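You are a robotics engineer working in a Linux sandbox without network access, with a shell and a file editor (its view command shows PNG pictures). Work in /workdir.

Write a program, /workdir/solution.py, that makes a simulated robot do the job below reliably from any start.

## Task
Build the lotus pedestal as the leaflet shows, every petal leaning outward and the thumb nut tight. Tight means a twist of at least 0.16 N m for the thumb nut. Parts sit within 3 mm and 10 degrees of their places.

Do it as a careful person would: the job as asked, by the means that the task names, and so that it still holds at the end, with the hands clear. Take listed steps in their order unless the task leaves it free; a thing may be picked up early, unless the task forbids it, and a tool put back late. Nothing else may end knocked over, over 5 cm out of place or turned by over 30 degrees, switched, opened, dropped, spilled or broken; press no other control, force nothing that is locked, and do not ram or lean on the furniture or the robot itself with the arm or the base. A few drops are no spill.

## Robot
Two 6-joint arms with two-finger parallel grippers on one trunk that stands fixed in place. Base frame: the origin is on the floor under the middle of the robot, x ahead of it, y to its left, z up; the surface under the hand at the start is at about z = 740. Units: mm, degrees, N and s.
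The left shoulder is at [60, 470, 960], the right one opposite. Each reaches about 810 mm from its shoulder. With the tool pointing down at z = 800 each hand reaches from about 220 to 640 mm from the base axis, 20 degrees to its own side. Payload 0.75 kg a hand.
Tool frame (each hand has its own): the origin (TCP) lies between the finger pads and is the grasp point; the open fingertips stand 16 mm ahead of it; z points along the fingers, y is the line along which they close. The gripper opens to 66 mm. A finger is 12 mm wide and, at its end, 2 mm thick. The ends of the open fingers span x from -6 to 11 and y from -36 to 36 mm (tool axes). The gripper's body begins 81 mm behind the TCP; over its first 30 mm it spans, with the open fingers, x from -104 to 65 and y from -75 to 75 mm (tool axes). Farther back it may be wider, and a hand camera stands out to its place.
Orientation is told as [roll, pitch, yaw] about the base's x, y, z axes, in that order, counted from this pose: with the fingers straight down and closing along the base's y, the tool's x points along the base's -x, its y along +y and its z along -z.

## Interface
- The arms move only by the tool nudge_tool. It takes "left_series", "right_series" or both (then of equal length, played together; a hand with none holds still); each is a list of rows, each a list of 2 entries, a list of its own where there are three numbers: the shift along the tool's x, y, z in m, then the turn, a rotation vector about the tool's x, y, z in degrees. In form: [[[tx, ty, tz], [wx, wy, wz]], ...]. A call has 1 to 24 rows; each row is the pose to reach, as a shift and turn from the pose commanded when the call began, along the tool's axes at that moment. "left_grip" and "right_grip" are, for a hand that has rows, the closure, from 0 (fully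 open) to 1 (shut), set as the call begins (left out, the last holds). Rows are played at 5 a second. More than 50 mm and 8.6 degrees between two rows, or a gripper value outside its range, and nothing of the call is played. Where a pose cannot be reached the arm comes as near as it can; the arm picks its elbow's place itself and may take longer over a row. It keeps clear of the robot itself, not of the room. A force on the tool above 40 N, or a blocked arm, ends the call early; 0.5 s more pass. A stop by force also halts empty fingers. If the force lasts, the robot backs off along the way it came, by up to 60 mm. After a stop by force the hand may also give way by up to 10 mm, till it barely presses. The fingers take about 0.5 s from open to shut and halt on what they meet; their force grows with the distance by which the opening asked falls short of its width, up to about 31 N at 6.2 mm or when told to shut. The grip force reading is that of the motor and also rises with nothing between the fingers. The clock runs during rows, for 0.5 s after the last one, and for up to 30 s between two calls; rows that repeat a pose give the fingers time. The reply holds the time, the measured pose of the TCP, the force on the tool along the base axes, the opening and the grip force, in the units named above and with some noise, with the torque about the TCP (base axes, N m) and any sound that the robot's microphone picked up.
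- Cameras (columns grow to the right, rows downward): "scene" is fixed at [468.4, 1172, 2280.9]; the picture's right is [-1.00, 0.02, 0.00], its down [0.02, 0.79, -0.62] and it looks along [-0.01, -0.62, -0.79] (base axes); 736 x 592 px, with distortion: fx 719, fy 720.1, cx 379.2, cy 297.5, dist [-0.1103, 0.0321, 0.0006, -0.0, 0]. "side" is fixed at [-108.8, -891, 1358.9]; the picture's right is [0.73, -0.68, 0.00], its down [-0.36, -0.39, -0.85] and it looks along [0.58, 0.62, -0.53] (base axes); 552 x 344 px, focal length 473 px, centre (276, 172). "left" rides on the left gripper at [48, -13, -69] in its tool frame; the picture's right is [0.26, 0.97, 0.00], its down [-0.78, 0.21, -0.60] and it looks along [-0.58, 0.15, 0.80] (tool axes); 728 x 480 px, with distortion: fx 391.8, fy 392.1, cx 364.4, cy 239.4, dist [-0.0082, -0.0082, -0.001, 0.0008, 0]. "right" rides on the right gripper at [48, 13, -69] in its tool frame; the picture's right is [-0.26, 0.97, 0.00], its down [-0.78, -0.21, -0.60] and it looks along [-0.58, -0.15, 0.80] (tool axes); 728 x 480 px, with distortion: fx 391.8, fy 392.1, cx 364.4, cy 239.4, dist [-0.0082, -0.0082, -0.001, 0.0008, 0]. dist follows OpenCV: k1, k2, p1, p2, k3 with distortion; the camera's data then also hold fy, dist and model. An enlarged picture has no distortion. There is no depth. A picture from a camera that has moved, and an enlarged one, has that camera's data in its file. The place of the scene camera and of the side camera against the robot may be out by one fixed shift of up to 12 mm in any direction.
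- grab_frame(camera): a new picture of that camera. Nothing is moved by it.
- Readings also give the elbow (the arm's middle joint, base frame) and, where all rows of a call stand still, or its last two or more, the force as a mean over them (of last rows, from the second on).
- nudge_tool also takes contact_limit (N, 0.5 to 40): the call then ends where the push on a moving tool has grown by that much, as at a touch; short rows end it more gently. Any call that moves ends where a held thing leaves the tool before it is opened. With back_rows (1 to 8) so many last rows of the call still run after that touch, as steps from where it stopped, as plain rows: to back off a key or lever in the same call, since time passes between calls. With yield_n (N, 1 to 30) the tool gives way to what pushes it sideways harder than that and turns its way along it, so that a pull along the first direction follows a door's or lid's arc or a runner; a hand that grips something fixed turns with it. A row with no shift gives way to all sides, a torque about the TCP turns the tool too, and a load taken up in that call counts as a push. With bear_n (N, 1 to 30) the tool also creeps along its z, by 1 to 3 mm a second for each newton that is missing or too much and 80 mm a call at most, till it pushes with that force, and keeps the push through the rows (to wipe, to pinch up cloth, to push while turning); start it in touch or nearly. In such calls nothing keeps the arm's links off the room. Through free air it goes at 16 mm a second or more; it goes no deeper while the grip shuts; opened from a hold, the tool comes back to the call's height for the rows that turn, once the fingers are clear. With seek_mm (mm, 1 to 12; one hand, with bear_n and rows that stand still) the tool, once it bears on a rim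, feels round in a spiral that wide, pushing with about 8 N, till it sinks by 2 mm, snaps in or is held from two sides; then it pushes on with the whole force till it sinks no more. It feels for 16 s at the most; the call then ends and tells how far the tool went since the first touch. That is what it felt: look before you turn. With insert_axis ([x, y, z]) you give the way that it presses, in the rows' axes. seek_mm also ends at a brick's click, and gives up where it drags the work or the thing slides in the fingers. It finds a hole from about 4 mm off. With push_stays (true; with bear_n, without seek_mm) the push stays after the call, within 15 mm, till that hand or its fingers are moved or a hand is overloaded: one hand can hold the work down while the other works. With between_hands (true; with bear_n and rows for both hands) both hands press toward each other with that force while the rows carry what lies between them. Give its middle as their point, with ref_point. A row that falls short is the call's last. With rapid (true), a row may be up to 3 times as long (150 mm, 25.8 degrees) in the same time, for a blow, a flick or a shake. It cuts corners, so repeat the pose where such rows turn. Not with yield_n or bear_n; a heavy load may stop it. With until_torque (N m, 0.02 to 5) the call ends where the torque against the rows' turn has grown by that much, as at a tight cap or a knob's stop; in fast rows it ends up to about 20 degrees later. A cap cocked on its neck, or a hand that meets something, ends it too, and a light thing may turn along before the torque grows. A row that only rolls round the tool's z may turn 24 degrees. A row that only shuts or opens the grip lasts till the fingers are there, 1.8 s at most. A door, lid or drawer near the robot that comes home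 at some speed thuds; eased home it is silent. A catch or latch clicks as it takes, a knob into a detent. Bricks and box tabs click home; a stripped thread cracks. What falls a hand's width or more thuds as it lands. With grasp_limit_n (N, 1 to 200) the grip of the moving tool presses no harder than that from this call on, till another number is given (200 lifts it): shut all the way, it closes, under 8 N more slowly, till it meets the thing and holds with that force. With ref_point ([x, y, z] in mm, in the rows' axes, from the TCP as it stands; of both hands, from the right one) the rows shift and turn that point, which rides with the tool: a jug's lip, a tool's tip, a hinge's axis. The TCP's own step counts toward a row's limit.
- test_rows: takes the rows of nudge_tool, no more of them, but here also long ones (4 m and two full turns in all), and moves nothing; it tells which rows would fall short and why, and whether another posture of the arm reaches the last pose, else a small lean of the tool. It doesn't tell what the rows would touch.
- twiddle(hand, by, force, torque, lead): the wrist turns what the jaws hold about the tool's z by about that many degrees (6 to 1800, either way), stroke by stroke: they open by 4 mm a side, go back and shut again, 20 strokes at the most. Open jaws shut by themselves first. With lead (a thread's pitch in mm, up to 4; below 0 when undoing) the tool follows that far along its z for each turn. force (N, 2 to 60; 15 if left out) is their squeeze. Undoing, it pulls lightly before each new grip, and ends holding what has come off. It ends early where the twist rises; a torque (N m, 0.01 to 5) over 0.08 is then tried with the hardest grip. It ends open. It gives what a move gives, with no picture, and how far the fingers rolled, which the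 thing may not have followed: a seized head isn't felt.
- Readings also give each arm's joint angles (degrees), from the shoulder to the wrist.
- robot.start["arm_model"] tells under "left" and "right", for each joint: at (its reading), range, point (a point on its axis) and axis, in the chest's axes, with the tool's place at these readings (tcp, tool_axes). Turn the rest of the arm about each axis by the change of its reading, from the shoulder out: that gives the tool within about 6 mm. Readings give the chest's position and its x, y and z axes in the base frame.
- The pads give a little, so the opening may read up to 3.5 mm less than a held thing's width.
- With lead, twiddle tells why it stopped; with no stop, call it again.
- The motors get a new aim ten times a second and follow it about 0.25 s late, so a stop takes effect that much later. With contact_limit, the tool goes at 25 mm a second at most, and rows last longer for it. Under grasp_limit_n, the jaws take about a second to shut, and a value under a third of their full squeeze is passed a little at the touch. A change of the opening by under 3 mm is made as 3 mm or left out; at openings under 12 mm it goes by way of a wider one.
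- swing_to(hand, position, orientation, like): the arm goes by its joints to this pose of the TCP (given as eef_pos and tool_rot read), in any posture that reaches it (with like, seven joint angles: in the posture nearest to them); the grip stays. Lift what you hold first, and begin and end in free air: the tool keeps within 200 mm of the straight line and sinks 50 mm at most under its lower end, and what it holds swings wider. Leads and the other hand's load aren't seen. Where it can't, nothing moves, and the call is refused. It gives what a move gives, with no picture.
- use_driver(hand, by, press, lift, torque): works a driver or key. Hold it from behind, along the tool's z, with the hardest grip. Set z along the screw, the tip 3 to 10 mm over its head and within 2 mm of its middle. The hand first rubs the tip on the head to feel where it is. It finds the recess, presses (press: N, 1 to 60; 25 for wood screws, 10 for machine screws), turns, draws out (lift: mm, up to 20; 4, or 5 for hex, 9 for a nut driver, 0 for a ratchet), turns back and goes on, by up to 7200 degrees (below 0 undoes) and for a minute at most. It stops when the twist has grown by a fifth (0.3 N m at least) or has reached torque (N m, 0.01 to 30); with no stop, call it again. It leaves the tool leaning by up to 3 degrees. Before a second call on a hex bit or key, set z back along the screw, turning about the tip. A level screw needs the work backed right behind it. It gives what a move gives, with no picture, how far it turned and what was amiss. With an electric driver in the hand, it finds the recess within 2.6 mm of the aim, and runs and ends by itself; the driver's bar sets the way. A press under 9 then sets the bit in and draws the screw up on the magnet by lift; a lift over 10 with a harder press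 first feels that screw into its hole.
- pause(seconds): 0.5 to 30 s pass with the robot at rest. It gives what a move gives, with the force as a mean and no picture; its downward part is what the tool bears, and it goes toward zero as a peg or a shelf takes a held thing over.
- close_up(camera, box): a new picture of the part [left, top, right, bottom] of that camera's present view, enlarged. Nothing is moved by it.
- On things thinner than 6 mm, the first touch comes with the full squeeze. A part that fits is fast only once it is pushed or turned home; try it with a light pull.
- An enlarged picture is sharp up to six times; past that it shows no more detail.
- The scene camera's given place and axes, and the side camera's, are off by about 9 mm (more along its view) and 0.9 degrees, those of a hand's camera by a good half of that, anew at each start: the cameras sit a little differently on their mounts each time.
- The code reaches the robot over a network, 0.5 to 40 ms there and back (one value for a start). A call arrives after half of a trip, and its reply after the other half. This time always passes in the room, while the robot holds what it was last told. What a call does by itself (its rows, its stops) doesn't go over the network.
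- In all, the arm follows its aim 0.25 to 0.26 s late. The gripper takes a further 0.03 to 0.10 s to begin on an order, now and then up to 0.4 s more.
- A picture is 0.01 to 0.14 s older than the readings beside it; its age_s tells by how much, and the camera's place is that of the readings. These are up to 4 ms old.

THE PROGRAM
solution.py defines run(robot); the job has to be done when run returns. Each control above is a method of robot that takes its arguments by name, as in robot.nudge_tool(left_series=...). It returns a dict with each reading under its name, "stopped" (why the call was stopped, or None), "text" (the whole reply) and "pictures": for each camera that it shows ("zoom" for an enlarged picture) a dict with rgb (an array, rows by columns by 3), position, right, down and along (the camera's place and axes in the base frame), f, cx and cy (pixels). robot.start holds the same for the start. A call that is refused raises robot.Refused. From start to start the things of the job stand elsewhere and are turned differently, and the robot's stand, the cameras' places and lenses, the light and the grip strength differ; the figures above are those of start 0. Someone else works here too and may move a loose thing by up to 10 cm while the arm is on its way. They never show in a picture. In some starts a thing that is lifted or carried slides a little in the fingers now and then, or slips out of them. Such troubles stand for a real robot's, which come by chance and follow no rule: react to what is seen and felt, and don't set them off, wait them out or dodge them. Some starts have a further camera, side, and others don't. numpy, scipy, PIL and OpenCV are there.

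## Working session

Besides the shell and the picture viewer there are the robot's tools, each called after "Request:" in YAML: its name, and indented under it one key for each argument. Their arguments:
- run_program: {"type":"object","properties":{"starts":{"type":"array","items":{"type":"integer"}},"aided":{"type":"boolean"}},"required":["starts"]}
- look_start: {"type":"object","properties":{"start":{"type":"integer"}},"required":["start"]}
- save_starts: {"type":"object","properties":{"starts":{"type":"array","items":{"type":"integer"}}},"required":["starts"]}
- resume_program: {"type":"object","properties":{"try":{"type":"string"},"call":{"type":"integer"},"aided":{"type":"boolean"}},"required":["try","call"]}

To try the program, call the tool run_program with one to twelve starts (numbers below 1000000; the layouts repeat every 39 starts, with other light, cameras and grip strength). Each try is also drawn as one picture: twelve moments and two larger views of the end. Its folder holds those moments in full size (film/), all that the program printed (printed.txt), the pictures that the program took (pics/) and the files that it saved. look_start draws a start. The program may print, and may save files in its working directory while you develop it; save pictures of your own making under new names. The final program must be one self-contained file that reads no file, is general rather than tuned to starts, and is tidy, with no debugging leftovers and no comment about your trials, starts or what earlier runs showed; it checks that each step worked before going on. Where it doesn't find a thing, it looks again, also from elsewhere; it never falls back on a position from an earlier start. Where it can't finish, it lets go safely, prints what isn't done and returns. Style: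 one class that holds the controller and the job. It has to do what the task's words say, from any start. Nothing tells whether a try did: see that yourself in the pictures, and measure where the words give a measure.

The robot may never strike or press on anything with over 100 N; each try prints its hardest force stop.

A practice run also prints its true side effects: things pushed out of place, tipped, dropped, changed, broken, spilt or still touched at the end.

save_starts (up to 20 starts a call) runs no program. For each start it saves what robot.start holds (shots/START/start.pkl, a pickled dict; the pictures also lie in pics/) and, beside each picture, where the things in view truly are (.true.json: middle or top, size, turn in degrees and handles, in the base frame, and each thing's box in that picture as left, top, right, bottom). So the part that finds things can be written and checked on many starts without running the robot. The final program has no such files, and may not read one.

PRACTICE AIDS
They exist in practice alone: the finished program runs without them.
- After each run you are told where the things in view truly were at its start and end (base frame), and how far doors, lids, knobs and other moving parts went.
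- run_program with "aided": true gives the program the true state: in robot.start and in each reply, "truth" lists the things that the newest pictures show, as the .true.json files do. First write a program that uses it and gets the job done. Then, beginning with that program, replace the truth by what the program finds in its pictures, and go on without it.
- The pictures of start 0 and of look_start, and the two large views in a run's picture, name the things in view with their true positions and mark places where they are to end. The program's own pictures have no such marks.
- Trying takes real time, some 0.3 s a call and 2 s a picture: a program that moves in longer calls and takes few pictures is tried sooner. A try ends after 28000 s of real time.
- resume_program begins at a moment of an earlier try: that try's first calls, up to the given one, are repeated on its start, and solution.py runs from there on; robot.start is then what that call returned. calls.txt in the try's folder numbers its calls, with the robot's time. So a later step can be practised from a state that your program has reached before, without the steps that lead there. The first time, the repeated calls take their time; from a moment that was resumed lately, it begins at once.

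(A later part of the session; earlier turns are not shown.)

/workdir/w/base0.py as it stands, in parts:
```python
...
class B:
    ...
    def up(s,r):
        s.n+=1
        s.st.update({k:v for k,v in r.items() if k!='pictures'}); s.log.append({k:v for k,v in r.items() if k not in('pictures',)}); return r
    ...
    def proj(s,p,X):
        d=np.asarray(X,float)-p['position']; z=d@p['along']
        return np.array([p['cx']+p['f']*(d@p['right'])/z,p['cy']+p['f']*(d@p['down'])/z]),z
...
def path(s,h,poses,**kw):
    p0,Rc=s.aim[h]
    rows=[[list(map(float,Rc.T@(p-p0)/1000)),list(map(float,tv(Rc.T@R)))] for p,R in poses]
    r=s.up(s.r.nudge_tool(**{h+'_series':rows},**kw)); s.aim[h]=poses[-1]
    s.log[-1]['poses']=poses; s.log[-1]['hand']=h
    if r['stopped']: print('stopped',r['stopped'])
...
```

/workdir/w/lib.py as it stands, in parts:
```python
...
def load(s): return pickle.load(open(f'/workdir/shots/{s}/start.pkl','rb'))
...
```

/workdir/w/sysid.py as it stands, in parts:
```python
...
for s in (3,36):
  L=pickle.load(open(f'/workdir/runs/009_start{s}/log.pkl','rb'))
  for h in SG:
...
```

View /workdir/w/a.png

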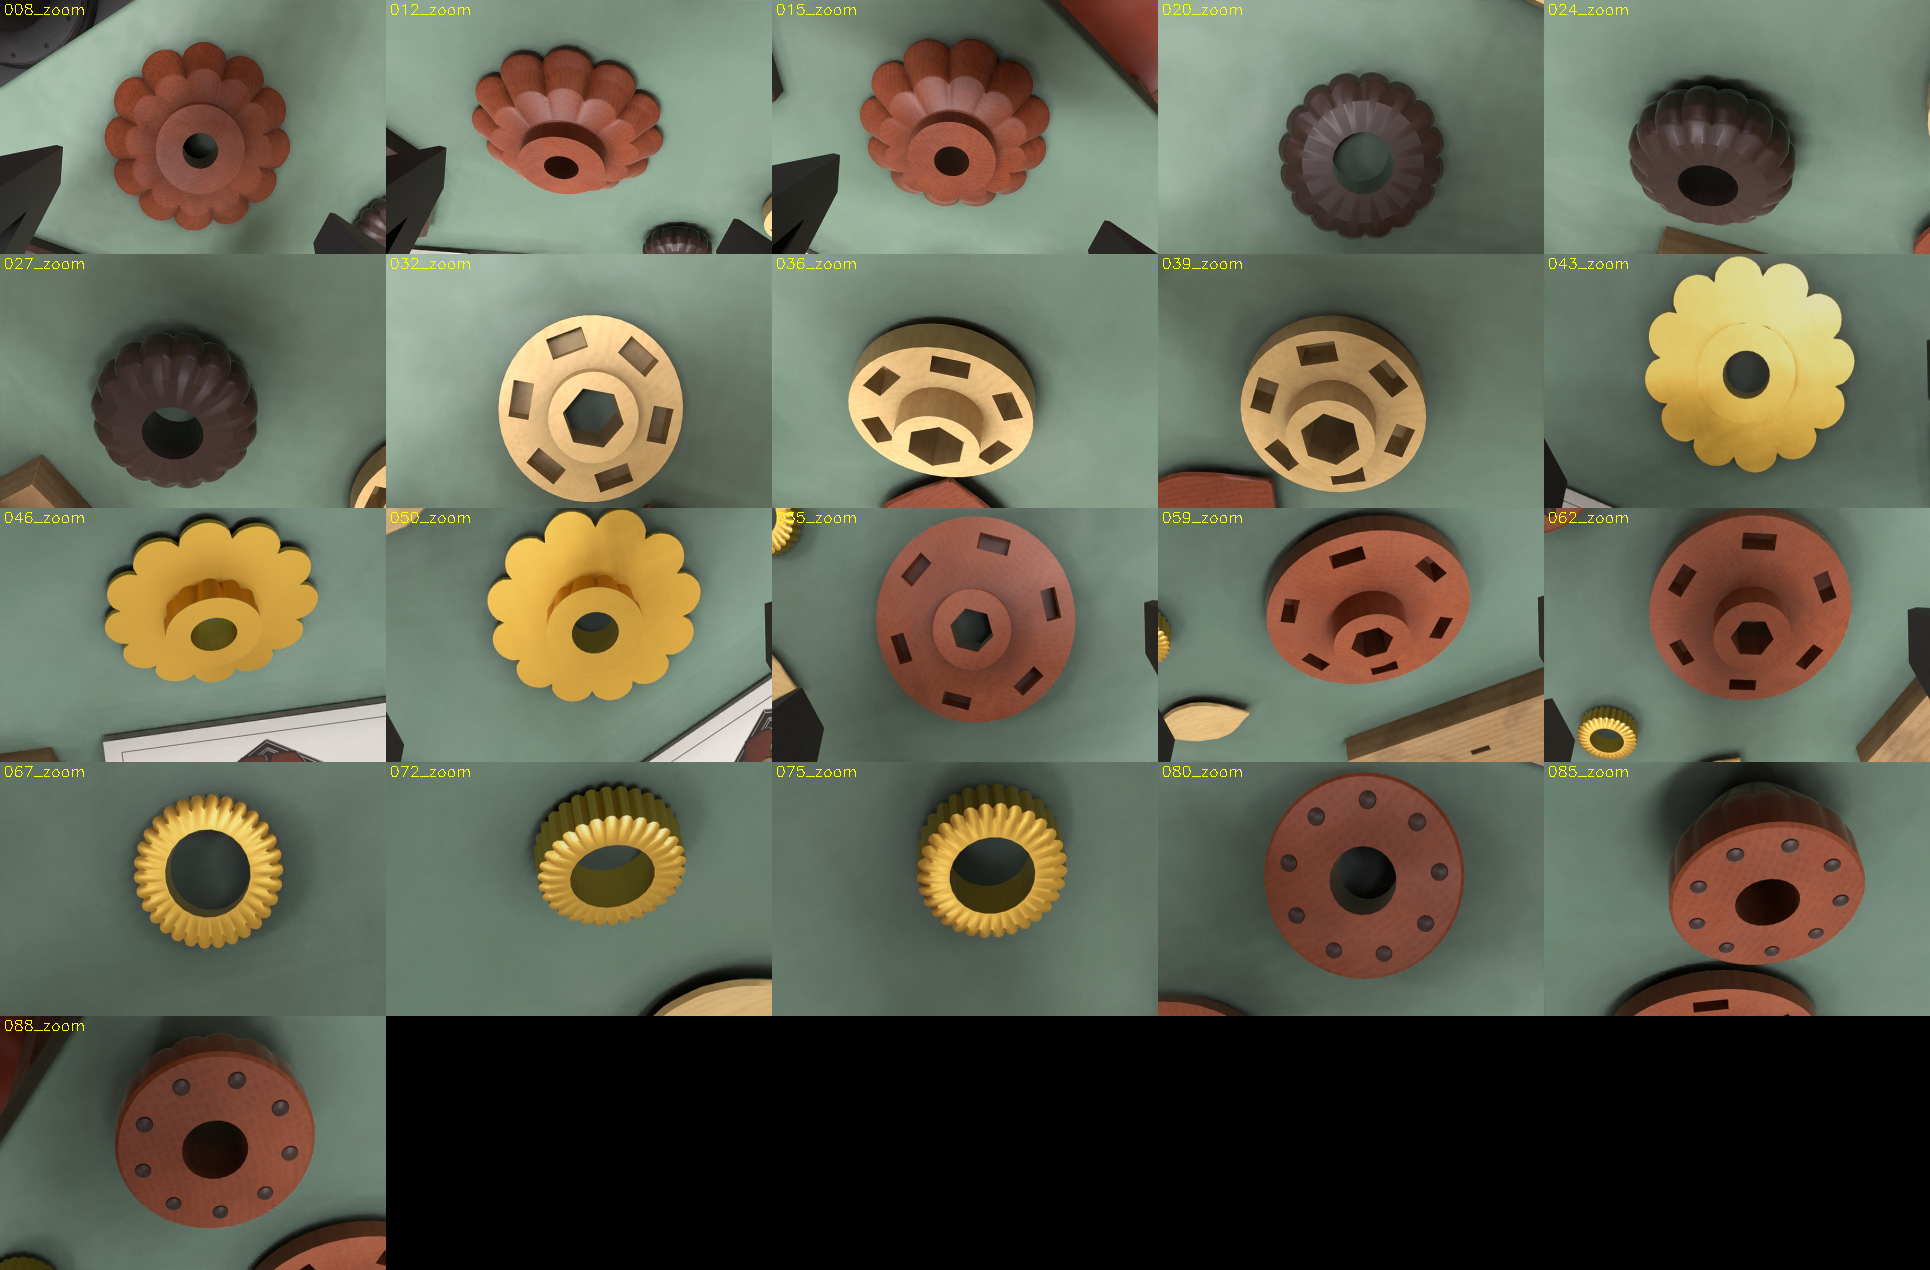

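View /workdir/w/b.png

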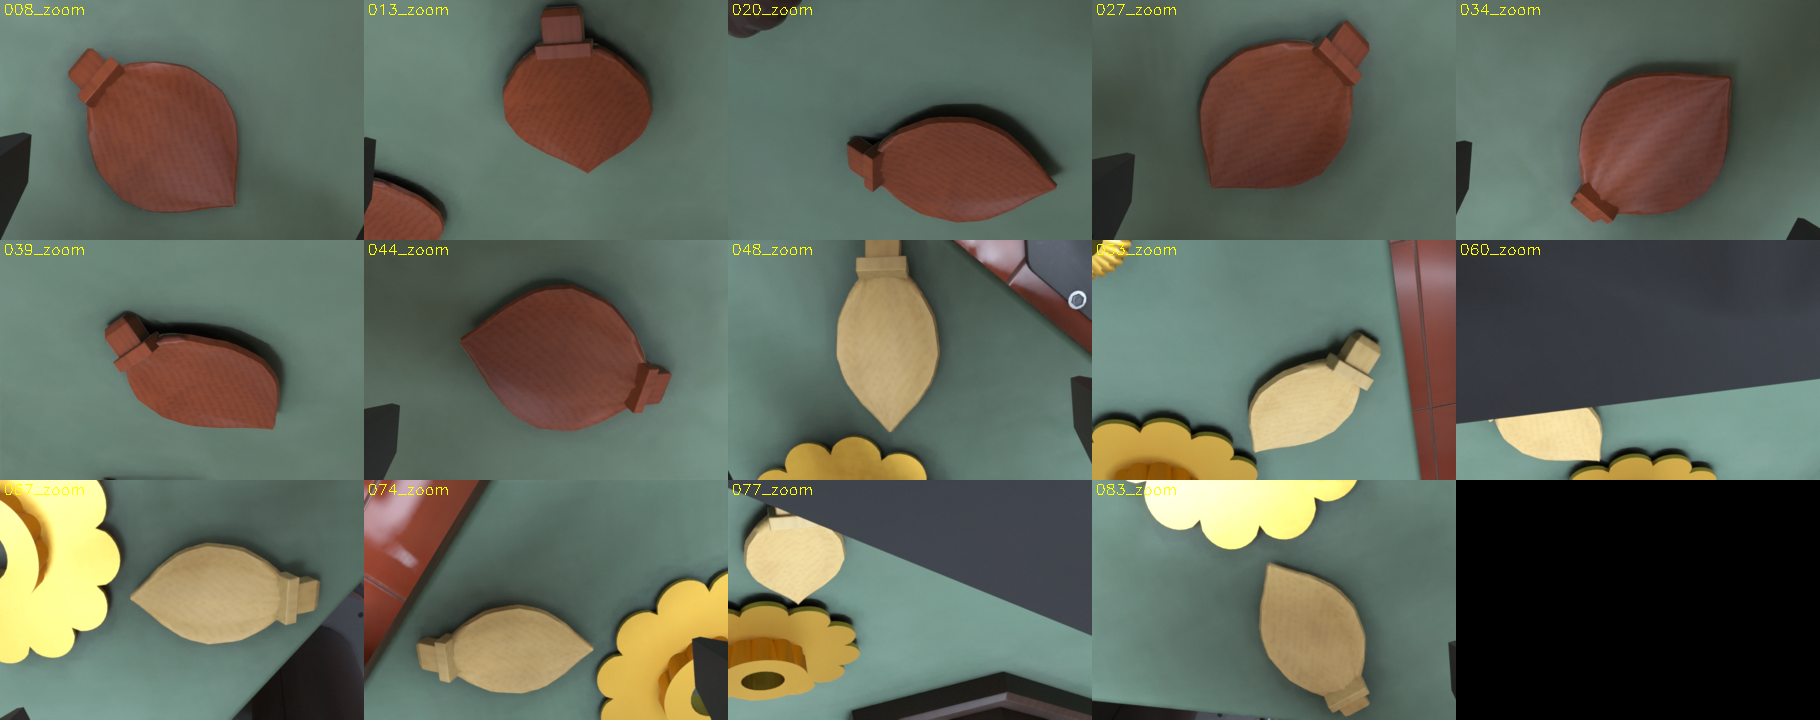

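```bash
mkdir -p /workdir/src; cd /workdir/src; cat > a_geom.py <<'E'
"""Builds the lotus pedestal with two arms and their hand cameras."""
import cv2
import numpy as np

cv2.setNumThreads(1)

X, Y, Z = np.eye(3)
TABLE = 740.0


# ---------------------------------------------------------------- geometry
# Poses are 4 x 4 matrices. Lengths are in mm and angles in degrees.

def norm(v):
    return float(np.linalg.norm(v))


def unit(v):
    return np.asarray(v, float) / norm(v)


def wrap(angle, period=360.0):
    return (angle + period / 2) % period - period / 2


def bearing(v):
    return float(np.degrees(np.arctan2(v[1], v[0])))


def heading(angle):
    return np.array([np.cos(np.radians(angle)), np.sin(np.radians(angle)), 0.0])


def angle_between(a, b):
    return float(np.degrees(np.arccos(np.clip(unit(a) @ unit(b), -1, 1))))


def shift(v):
    pose = np.eye(4)
    pose[:3, 3] = v
    return pose


def turn(rotation_vector):
    pose = np.eye(4)
    pose[:3, :3] = cv2.Rodrigues(np.radians(np.asarray(rotation_vector, float)))[0]
    return pose


def turn_of(pose):
    """The rotation vector of a pose."""
    r = pose[:3, :3]
    axis = np.array([r[2, 1] - r[1, 2], r[0, 2] - r[2, 0], r[1, 0] - r[0, 1]]) / 2
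    sine, cosine = norm(axis), (np.trace(r) - 1) / 2
    if cosine < -0.99:
        return np.degrees(cv2.Rodrigues(r)[0].ravel())
    return np.degrees(axis * (np.arctan2(sine, cosine) / sine if sine > 1e-9 else 1.0))


def inverse(pose):
    back = np.eye(4)
    back[:3, :3] = pose[:3, :3].T
    back[:3, 3] = -pose[:3, :3].T @ pose[:3, 3]
    return back


def carry(pose, points):
    """Points of the pose's own frame, told in the outer frame."""
    return np.asarray(points, float) @ pose[:3, :3].T + pose[:3, 3]


def frame(origin, z_axis, x_hint):
    pose = shift(origin)
    pose[:3, 2] = unit(z_axis)
    pose[:3, 1] = unit(np.cross(z_axis, x_hint))
    pose[:3, 0] = np.cross(pose[:3, 1], pose[:3, 2])
    return pose


def moved(pose, step):
    """The pose shifted by step[:3] and turned about its own origin by step[3:]."""
    new = turn(step[3:]) @ pose
    new[:3, 3] = pose[:3, 3] + step[:3]
    return new


def step_between(a, b):
    """The step for which moved(a, step) is b."""
    return np.r_[b[:3, 3] - a[:3, 3], turn_of(b @ inverse(a))]


def upright(origin, yaw=0.0):
    return shift(origin) @ turn(Z * yaw)


E
cat > b_vision.py <<'E'
# ---------------------------------------------------------------- shapes

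def loft(rings, closed=False):
    """Vertices and triangles of a skin over counter-clockwise rings, from the bottom up.

    A closed skin returns to its first ring, which leaves a bore; else both ends get a lid.
    """
    rings = np.asarray(rings, float)
    count, n = rings.shape[:2]
    k = np.arange(n)
    faces = []
    for i in range(count if closed else count - 1):
        a, b = i * n + k, i * n + (k + 1) % n
        c, d = (i + 1) % count * n + (k + 1) % n, (i + 1) % count * n + k
        faces += [np.c_[a, b, c], np.c_[a, c, d]]
    points = rings.reshape(-1, 3)
    if not closed:
        points = np.vstack([points, rings[0].mean(0), rings[-1].mean(0)])
        top = (count - 1) * n
        faces += [np.c_[(k + 1) % n, k, np.full(n, count * n)],
                  np.c_[top + k, top + (k + 1) % n, np.full(n, count * n + 1)]]
    return points, np.vstack(faces)


def circle(radius, z, n=36):
    angle = np.arange(n) * 2 * np.pi / n
    return np.c_[radius * np.cos(angle), radius * np.sin(angle), np.full(n, z)]


def hexagon(across_flats, z, n=6, yaw=0.0):
    """A hexagon with a flat toward yaw, as a ring of n points."""
    angle = np.arange(n) * 360.0 / n + (30.0 + yaw if n == 6 else 0.0)
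    radius = across_flats / 2 / np.cos(np.radians(wrap(angle - yaw, 60)))
    return np.c_[radius * np.cos(np.radians(angle)), radius * np.sin(np.radians(angle)), np.full(n, z)]


def rectangle(x, y, z):
    return np.array([[-x, -y, 2 * z], [x, -y, 2 * z], [x, y, 2 * z], [-x, y, 2 * z]]) / 2


def block(low, high):
    low, high = np.array(low, float), np.array(high, float)
    size, middle = high - low, (low + high) / 2 * [1, 1, 0]
    return loft([rectangle(size[0], size[1], z) + middle for z in (low[2], high[2])])


def patch(corners):
    """A flat four-sided mark, such as the mouth of a slot."""
    return np.asarray(corners, float), np.array([[0, 1, 2], [0, 2, 3]])


class Shape:
    """A triangle mesh that knows which of its edges show from a given place."""

    def __init__(self, *pieces, crease=40.0):
        offsets = np.cumsum([0] + [len(points) for points, _ in pieces])
        self.points = np.vstack([points for points, _ in pieces])
        self.faces = np.vstack([faces + k for (_, faces), k in zip(pieces, offsets)])
        a, b, c = self.points[self.faces.T]
        normals = np.cross(b - a, c - a)
        self.normals = normals / np.maximum(np.linalg.norm(normals, axis=1), 1e-9)[:, None]
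        self.levels = (self.normals * a).sum(1)
        sides = {}
        for index, (i, j, k) in enumerate(self.faces.tolist()):
            for pair in ((i, j), (j, k), (k, i)):
                sides[pair] = index
        rows = np.array([(i, j, face, sides.get((j, i), face)) for (i, j), face in sides.items()
                         if i < j or (j, i) not in sides])
        self.edges, self.beside = rows[:, :2], rows[:, 2:]
        bend = (self.normals[rows[:, 2]] * self.normals[rows[:, 3]]).sum(1)
        self.sharp = (bend < np.cos(np.radians(crease))) | (rows[:, 2] == rows[:, 3])

    def facing(self, eye):
        return self.normals @ eye > self.levels

    def outline(self, eye):
        """Edges that show, and which are rims; a rim runs with the body on its left."""
        front = self.facing(eye)[self.beside]
        rim = front[:, 0] != front[:, 1]
        shown = rim | (self.sharp & front[:, 0])
        edges = np.where(front[:, :1], self.edges, self.edges[:, ::-1])
        return edges[shown], rim[shown]


# ---------------------------------------------------------------- pictures

class Fit:
    """A shape's pose as found in a picture, and how well the picture bears it out."""

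    def __init__(self, pose, support=0.0, count=0, spread=None):
        self.pose, self.support, self.count = pose, support, count
        self.spread = np.eye(6) * 1e4 if spread is None else spread


class View:
    """A picture without distortion, with the pose of its camera."""

    def __init__(self, rgb, f, cx, cy, pose):
        self.rgb, self.f, self.middle, self.pose = rgb, f, np.array([cx, cy]), pose
        self.size = np.array(rgb.shape[1::-1])
        self.smooth = cv2.GaussianBlur(rgb.astype(np.float32), (0, 0), 1.0)
        self._slopes = None

    def project(self, points):
        local = carry(inverse(self.pose), points)
        return self.middle + self.f * local[..., :2] / np.maximum(local[..., 2:], 1.0)

    def on_plane(self, pixels, height):
        """Where the rays through these pixels meet a level plane."""
        pixels = np.asarray(pixels, float)
        rays = np.concatenate([(pixels - self.middle) / self.f, np.ones_like(pixels[..., :1])], -1)
        rays = rays @ self.pose[:3, :3].T
        eye = self.pose[:3, 3]
        return eye + rays * (height - eye[2]) / np.minimum(rays[..., 2:], -1e-3)

    def inside(self, pixels, margin=2):
        return ((pixels > margin) & (pixels < self.size - 1 - margin)).all(-1)

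    def hidden(self, points, bodies):
        """Which points lie behind any of the (shape, pose) bodies."""
        eye = self.pose[:3, 3]
        rays = (points - eye).astype(np.float32)
        limit = 1 + 0.35 / np.linalg.norm(rays, axis=1)[:, None]
        covered = np.zeros(len(points), bool)
        pixels = self.project(points)
        for shape, pose in bodies:
            faces = shape.faces[shape.facing(carry(inverse(pose), eye))]
            corners = carry(pose, shape.points)
            flat = self.project(corners)
            near = ~covered & ((pixels >= flat.min(0)) & (pixels <= flat.max(0))).all(1)
            if not near.any() or not len(faces):
                continue
            a, b, c = (corners - eye)[faces.T]
            duals = np.array([np.cross(b, c), np.cross(c, a), np.cross(a, b)])
            volume = np.minimum((duals[0] * a).sum(1), -1e-9)
            u, v, w = (rays[near] @ (dual / volume[:, None]).T.astype(np.float32) for dual in duals)
            covered[near] = ((np.minimum(np.minimum(u, v), w) >= 0) & (u + v + w > limit[near])).any(1)
        return covered

    def samples(self, shape, pose, others=(), most=260, self_hiding=True):
        """Points on the shape's visible edges, with their pixels and outward normals there."""
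        edges, rim = shape.outline(carry(inverse(pose), self.pose[:3, 3]))
        corners = carry(pose, shape.points)
        ahead = (corners - self.pose[:3, 3]) @ self.pose[:3, 2] > 8
        keep = ahead[edges].all(1)
        edges, rim = edges[keep], rim[keep]
        flat = self.project(corners)
        run = flat[edges[:, 1]] - flat[edges[:, 0]]
        length = np.maximum(np.linalg.norm(run, axis=1), 1e-6)
        total = np.cumsum(np.minimum(length, self.size[0]))
        marks = np.zeros(0)
        if len(total):
            marks = np.arange(1.0, total[-1], max(3.0, total[-1] / (2 * most)))
        index = np.searchsorted(total, marks)
        part = (1 - (total[index] - marks) / np.minimum(length[index], self.size[0]))[:, None]
        points = corners[edges[index, 0]] * (1 - part) + corners[edges[index, 1]] * part
        pixels = self.project(points)
        keep = self.inside(pixels)
        keep[keep] = ~self.hidden(points[keep], [*others] + [(shape, pose)] * self_hiding)
        index = index[keep]
        normals = np.c_[-run[index, 1], run[index, 0]] / length[index, None]
        self.last = (edges[index], part[keep])
        return points[keep], pixels[keep], normals, rim[index]

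    def profiles(self, pixels, normals, reach):
        """Colours along each normal, from -reach to +reach pixels."""
        line = pixels[:, None] + normals[:, None] * np.arange(-reach, reach + 1)[None, :, None]
        along = (normals[:, ::-1] * [1, -1])[:, None]
        return sum(cv2.remap(self.smooth, (line + along * k).astype(np.float32), None, cv2.INTER_LINEAR,
                             borderMode=cv2.BORDER_REPLICATE) for k in (-2, 0, 2)) / 3

    def edges_across(self, pixels, normals, reach, tint=None, rim=None, most=4):
        """Offsets and weights of the likeliest edges that cross each normal.

        With a tint, a rim counts less where what lies inside it has another colour.
        """
        colours = self.profiles(pixels, normals, reach + 4)
        slope = colours[:, 2:] - colours[:, :-2]
        hue = slope - colours[:, 1:-1] * (slope.sum(2) / (colours[:, 1:-1].sum(2) + 30))[..., None]
        size = np.sqrt((slope ** 2).sum(2) + 4 * (hue ** 2).sum(2))
        left, here, right = size[:, 2:-4], size[:, 3:-3], size[:, 4:-2]
        contrast = here / (colours[:, 4:-4].mean(2) + 25)
        weight = np.where((here >= left) & (here > right), np.clip((contrast - 0.04) / 0.2, 0, 1), 0)
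        weight = weight * np.sqrt(here / (cv2.dilate(here, np.ones((1, 9), np.uint8)) + 1e-6))
        if tint is not None:
            inner, outer = tint(colours[:, 1:-7]), tint(colours[:, 7:-1])
            weight = np.where(rim[:, None], weight * (0.1 + 0.9 * inner) * (1 - 0.6 * outer), weight)
        offset = np.arange(-reach, reach + 1) + (right - left) / np.maximum(4 * here - 2 * (left + right), 1e-6)
        best = np.argsort(-weight * np.exp(-(np.arange(-reach, reach + 1) / reach) ** 2), axis=1)[:, :most]
        return np.take_along_axis(offset, best, 1), np.take_along_axis(weight, best, 1)

    def pixel_rates(self, points, normals, origin):
        """Pixels along the normals for each mm and degree of a step about origin."""
        local = carry(inverse(self.pose), points)
        pull = np.c_[normals, -(normals * local[:, :2]).sum(1) / local[:, 2]] * self.f / local[:, 2:]
        pull = pull @ self.pose[:3, :3].T
        return np.c_[pull, np.radians(np.cross(points - origin, pull))]

    def slide(self, shape, pose, reach, others=()):
        """The pose, moved sideways by up to reach mm to where its edges match best, and the match."""
        _, pixels, normals, _ = self.samples(shape, pose, others, most=130)
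        if len(pixels) < 12:
            return pose, 0.0
        if self._slopes is None:
            self._slopes = self._oriented_edges()
        scale = self.f / (carry(inverse(self.pose), pose[:3, 3])[2])
        r = int(np.clip(reach * abs(scale) / 2, 2, 80))
        kind = np.round(np.arctan2(normals[:, 1], normals[:, 0]) * 8 / np.pi).astype(int) % 8
        score = np.zeros((2 * r + 1, 2 * r + 1), np.float32)
        for (column, row), k in zip((pixels / 2).astype(int) + 80, kind):
            score += self._slopes[k][row - r:row + r + 1, column - r:column + r + 1]
        row, column = np.unravel_index(score.argmax(), score.shape)
        sideways = self.pose[:3, :2] @ (np.array([column - r, row - r]) * 2 / scale)
        return shift(sideways) @ pose, float(score.max() / len(pixels))

    def _oriented_edges(self):
        """For eight directions: how near each place is to an edge that faces that way (half size)."""
        small = cv2.resize(self.smooth, None, fx=0.5, fy=0.5, interpolation=cv2.INTER_AREA)
        logs = np.log(small + 25)
        layers = np.dstack([logs.mean(2), 2 * (logs[..., 0] - logs[..., 1]), logs[..., 1] - logs[..., 2]])
        dx, dy = (cv2.Sobel(layers, cv2.CV_32F, *order, scale=0.25) for order in ((1, 0), (0, 1)))
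        sizes = [np.sqrt(((dx * np.float32(np.cos(a)) + dy * np.float32(np.sin(a))) ** 2).sum(2))
                 for a in np.arange(8) * np.pi / 8]
        maps = []
        for k in range(8):
            clear = np.clip((sizes[k] - 1.5 * sizes[(k + 4) % 8] - 0.03) / 0.2, 0, 1)
            wide = cv2.GaussianBlur(cv2.dilate(clear, np.ones((3, 3), np.uint8)), (0, 0), 1.2)
            maps.append(np.pad(wide - cv2.blur(wide, (21, 21)) / 2, 81))
        return maps

    def fit(self, shape, pose, slack, others=(), tint=None, reaches=(16, 8, 4), expected=None):
        """Draws the shape's edges onto the picture's.

        slack is how far the pose may be from the expected one: six standard deviations (mm and
        degrees along the base axes), or their covariance.
        """
        expected = pose if expected is None else expected
        slack = np.asarray(slack, float)
        prior = np.linalg.inv(np.diag(slack ** 2) if slack.ndim == 1 else slack)
        for reach in reaches:
            points, pixels, normals, rim = self.samples(shape, pose, others, most=260 if reach < 6 else 150)
            if len(points) < 12:
                return Fit(pose)
            offsets, weights = self.edges_across(pixels, normals, reach, tint, rim)
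            rates = self.pixel_rates(points, normals, pose[:3, 3])
            drift, step = step_between(expected, pose), np.zeros(6)
            for sigma in np.geomspace(reach / 2, max(reach / 7, 0.7), 7):
                miss = offsets - (rates @ step)[:, None]
                belief = weights * np.exp(-0.5 * (miss / sigma) ** 2)
                belief /= belief.sum(1, keepdims=True) + 0.15
                trust = min(1.0, 100 / len(points)) / max(sigma, 1.0) ** 2
                stiffness = trust * (rates.T * belief.sum(1)) @ rates + prior
                step += np.linalg.solve(stiffness, trust * rates.T @ (belief * miss).sum(1) - prior @ (drift + step))
            pose = moved(pose, step)
        miss = offsets - (rates @ step)[:, None]
        hits = (np.minimum(2 * weights, 1) * np.exp(-0.5 * (miss / 1.2) ** 2)).max(1)
        return Fit(pose, float(hits.mean()), len(points), np.linalg.inv(stiffness))


E
cat > ../w/dev.py <<'E'
import sys,json,pickle,glob,time
for f in ('a_geom','b_vision'): exec(open(f'/workdir/src/{f}.py').read())
np.set_printoptions(precision=2,suppress=True,linewidth=160)
def loadview(path):
    j=json.load(open(path[:-4]+'.json')); rgb=cv2.imread(path)[:,:,::-1].copy()
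    if 'dist' in j:
        K=np.array([[j['f'],0,j['cx']],[0,j['fy'],j['cy']],[0,0,1]]); K2=K.copy(); K2[1,1]=j['f']
        rgb=cv2.undistort(rgb,K,np.array(j['dist'],float),None,K2)
    v=View(rgb,j['f'],j['cx'],j['cy'],frame(j['position'],j['along'],j['right'])); v.path=path; v.j=j
    return v
def draw(v,bodies,others=(),img=None,col=(0,255,255)):
    img=v.rgb[:,:,::-1].copy() if img is None else img
    for i,(s,p) in enumerate(bodies):
        _,px,n,rim=v.samples(s,p,[b for k,b in enumerate(bodies) if k!=i]+list(others),most=500)
        for u,r in zip(px,rim): cv2.circle(img,(int(u[0]*16),int(u[1]*16)),12,col if r else (255,255,0),-1,cv2.LINE_AA,4)
    return img
def sheet(out,ims,cols,sc=1.0):
    H=max(i.shape[0] for i in ims); W=max(i.shape[1] for i in ims); T=[]
    for i in ims:
        t=np.zeros((H,W,3),np.uint8); t[:i.shape[0],:i.shape[1]]=i
        T.append(cv2.resize(t,None,fx=sc,fy=sc,interpolation=cv2.INTER_AREA if sc<1 else cv2.INTER_CUBIC))
    while len(T)%cols: T.append(np.zeros_like(T[0]))
    cv2.imwrite(out,np.vstack([np.hstack(T[i:i+cols]) for i in range(0,len(T),cols)]))
def label(img,t,y=22,sc=0.7):
    cv2.putText(img,t,(4,y),0,sc,(0,0,0),4); cv2.putText(img,t,(4,y),0,sc,(255,255,255),1); return img
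def things(r): t=r['truth']; return t['things'] if isinstance(t,dict) else t
def runpics(d):
    """pairs (log entry, picture path, last readings)"""
    L=pickle.load(open(d+'/log.pkl','rb')); ps=[p for p in sorted(glob.glob(d+'/pics/*.png')) if '/000_' not in p]
    out=[]; st={}
    for r in L:
        if 'left_eef_pos' in r: st=r
        else: out.append((r,ps[len(out)],st))
    return out
def fitdims(make,par,sig,items,tint=None,rounds=(10,6,4,4,3),slack=(8,8,8,3,3,5),extra=None):
    """joint fit of shape parameters and poses; items=[view,pose,others]"""
    par=np.array(par,float); p0=par.copy(); sig=np.array(sig,float); n=len(par)
    E=[it[1].copy() for it in items]
    for reach in rounds:
        S=make(par); dV=[(make(par+np.eye(n)[k]*0.01).points-S.points)/0.01 for k in range(n)]
        D=[]
        for it in items:
            v,pose,oth=it[:3]
            pts,px,nm,rim=v.samples(S,pose,oth,most=600); e,t=v.last
            off,w=v.edges_across(px,nm,reach,tint,rim); J=v.pixel_rates(pts,nm,pose[:3,3])
            Jp=np.array([(((d[e[:,0]]*(1-t)+d[e[:,1]]*t)@pose[:3,:3].T)*J[:,:3]).sum(1) for d in dV]).T
            D.append((off,w,J,Jp))
        x=np.zeros(n+6*len(items))
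        for sg in np.geomspace(reach/2,max(reach/6,0.7),7):
            H=np.zeros((len(x),len(x))); g=np.zeros(len(x)); sup=[]
            H[:n,:n]=np.diag(1/sig**2); g[:n]=-(par+x[:n]-p0)/sig**2
            if extra is not None:
                r0=extra(par+x[:n]); A=np.array([(extra(par+x[:n]+np.eye(n)[k]*0.01)-r0)/0.01 for k in range(n)]).T
                H[:n,:n]+=A.T@A; g[:n]-=A.T@r0
            for i,(off,w,J,Jp) in enumerate(D):
                idx=np.r_[0:n,n+6*i:n+6*i+6]; A=np.c_[Jp,J]
                miss=off-(A@x[idx])[:,None]; b=w*np.exp(-.5*(miss/sg)**2); sup.append((np.minimum(2*w,1)*np.exp(-.5*(miss/1.2)**2)).max(1).mean()); b/=b.sum(1,keepdims=True)+0.15
                tr=0.3/max(sg,1)**2
                H[np.ix_(idx,idx)]+=tr*(A.T*b.sum(1))@A; g[idx]+=tr*A.T@(b*miss).sum(1)
                k=idx[n:]; P=1/np.array(slack,float)**2; H[k,k]+=P; g[k]-=P*(step_between(E[i],items[i][1])+x[k])
            x+=np.linalg.solve(H,g)
        par+=x[:n]
        for i,it in enumerate(items): it[1]=moved(it[1],x[n+6*i:n+6*i+6])
    return par,np.sqrt(np.diag(np.linalg.inv(H))[:n]),np.array(sup)
E
cat > ../w/m_base.py <<'E'
exec(open('/workdir/w/dev.py').read())
def make(p):
    a0,h0,c0,a1,h1,c1,af,zt,at,zs,rs,top=p
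    return Shape(loft([hexagon(a0,0),hexagon(a0,h0-c0),hexagon(a0-2*c0,h0),hexagon(a1,h0),hexagon(a1,h1-c1),hexagon(a1-2*c1,h1)]),
      loft([hexagon(af,h1),hexagon(af,zt),hexagon(at,zs)]),loft([circle(rs,zs,12),circle(rs,top-1,12),circle(rs-1,top,12)]))
par=[149,12,2,131,24,2,16,178,10,190,3,209]
S=make(par); items=[]
for s in (3,36):
  for r,p,st in runpics(f'/workdir/runs/009_start{s}'):
    if 'cal' not in r: continue
    t=[t for t in things(st) if t['name']=='pedestal base'] or t
    v=loadview(p); P=upright([*t[0]['centre'][:2],740],t[0]['yaw'])
    t0=time.time(); P1,sc=v.slide(S,P,45); f=v.fit(S,P1,[20,20,20,4,4,6]); print(p[-13:],round(sc,2),round(f.support,2),step_between(P,f.pose),round(time.time()-t0,2))
    items.append([v,f.pose,()])
    if len(items)>=8: break
  break
sheet('/workdir/w/a.png',[draw(v,[(S,p)]) for v,p,_ in items[:6]],3,0.9)
E
cd ../w; python3 m_base.py
```

```text
/007_left.png 0.58 0.66 [-16.89 -16.58   2.51  -1.61   2.45  -1.4 ] 0.04
/010_left.png 0.57 0.72 [-16.88 -10.19   3.1   -0.12   2.86  -0.6 ] 0.04
/012_left.png 0.61 0.74 [-11.62 -12.04   5.91  -0.69   2.35  -0.14] 0.05
/014_left.png 0.54 0.71 [-16.37  -9.36   0.48  -0.15   4.1   -1.04] 0.04
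/017_left.png 0.61 0.67 [-16.88 -18.64   3.46  -2.17   2.4   -2.  ] 0.04
/020_left.png 0.57 0.69 [-10.79 -10.65   8.05  -0.19   1.74  -0.41] 0.04
/024_left.png 0.6 0.72 [ -3.72 -19.48  21.48  -3.31  -0.74  -1.21] 0.04
/026_left.png 0.64 0.67 [-19.53 -13.38   1.5   -1.39   1.29  -1.99] 0.03
```

View /workdir/w/a.png

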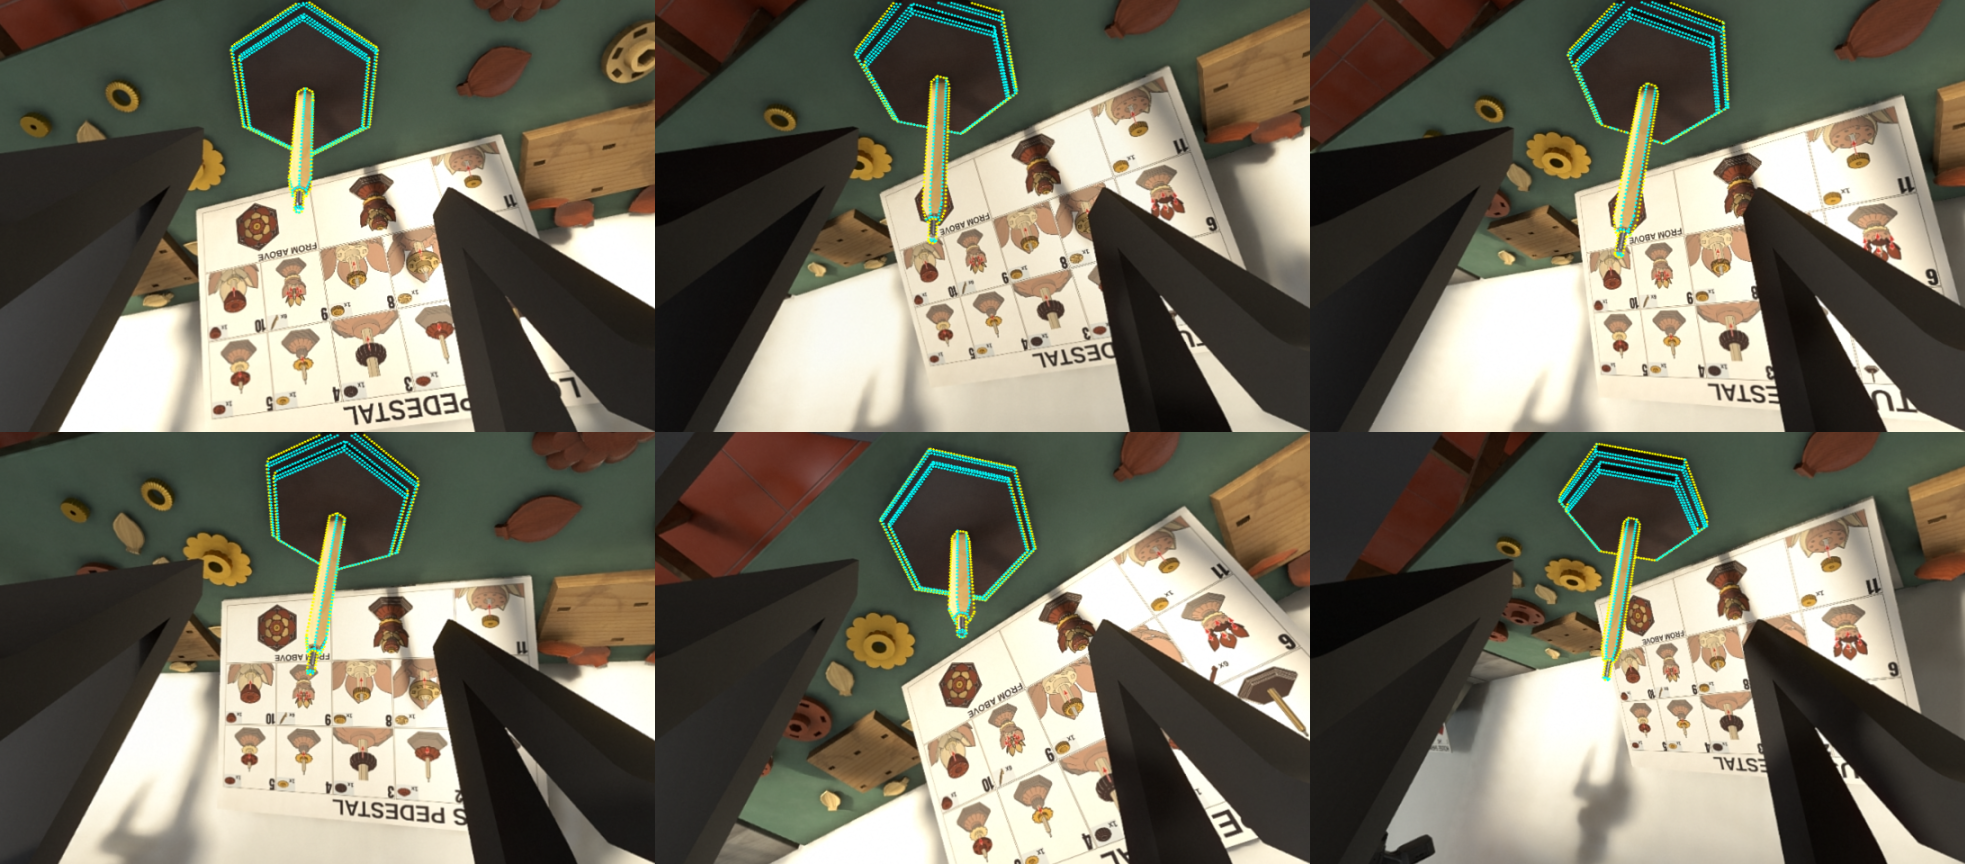

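```bash
cd /workdir && ls && ls w src runs && cat src/a_geom.py
```

```text
pics
runs
shots
solution.py
src
start0
w
runs:
003_start11
004_start32
005_start11
006_start11
007_start11
008_start11
008_start3
008_start32
008_start38
009_start25
009_start26
009_start3
009_start36

src:
a_geom.py
b_vision.py

w:
a.png
b.png
base0.py
dev.py
lib.py
m0.png
m12.png
m24.png
m36.png
m_base.py
mont.py
sysid.py
t.py
"""Builds the lotus pedestal with two arms and their hand cameras."""
import cv2
import numpy as np

cv2.setNumThreads(1)

X, Y, Z = np.eye(3)
TABLE = 740.0


# ---------------------------------------------------------------- geometry
# Poses are 4 x 4 matrices. Lengths are in mm and angles in degrees.

def norm(v):
    return float(np.linalg.norm(v))


def unit(v):
    return np.asarray(v, float) / norm(v)


def wrap(angle, period=360.0):
    return (angle + period / 2) % period - period / 2


def bearing(v):
    return float(np.degrees(np.arctan2(v[1], v[0])))


def heading(angle):
    return np.array([np.cos(np.radians(angle)), np.sin(np.radians(angle)), 0.0])


def angle_between(a, b):
    return float(np.degrees(np.arccos(np.clip(unit(a) @ unit(b), -1, 1))))


def shift(v):
    pose = np.eye(4)
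    pose[:3, 3] = v
    return pose


def turn(rotation_vector):
    pose = np.eye(4)
    pose[:3, :3] = cv2.Rodrigues(np.radians(np.asarray(rotation_vector, float)))[0]
    return pose


def turn_of(pose):
    """The rotation vector of a pose."""
    r = pose[:3, :3]
    axis = np.array([r[2, 1] - r[1, 2], r[0, 2] - r[2, 0], r[1, 0] - r[0, 1]]) / 2
    sine, cosine = norm(axis), (np.trace(r) - 1) / 2
    if cosine < -0.99:
        return np.degrees(cv2.Rodrigues(r)[0].ravel())
    return np.degrees(axis * (np.arctan2(sine, cosine) / sine if sine > 1e-9 else 1.0))


def inverse(pose):
    back = np.eye(4)
    back[:3, :3] = pose[:3, :3].T
    back[:3, 3] = -pose[:3, :3].T @ pose[:3, 3]
    return back


def carry(pose, points):
    """Points of the pose's own frame, told in the outer frame."""
    return np.asarray(points, float) @ pose[:3, :3].T + pose[:3, 3]


def frame(origin, z_axis, x_hint):
    pose = shift(origin)
    pose[:3, 2] = unit(z_axis)
    pose[:3, 1] = unit(np.cross(z_axis, x_hint))
    pose[:3, 0] = np.cross(pose[:3, 1], pose[:3, 2])
    return pose


def moved(pose, step):
    """The pose shifted by step[:3] and turned about its own origin by step[3:]."""
    new = turn(step[3:]) @ pose
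    new[:3, 3] = pose[:3, 3] + step[:3]
    return new


def step_between(a, b):
    """The step for which moved(a, step) is b."""
    return np.r_[b[:3, 3] - a[:3, 3], turn_of(b @ inverse(a))]


def upright(origin, yaw=0.0):
    return shift(origin) @ turn(Z * yaw)
```

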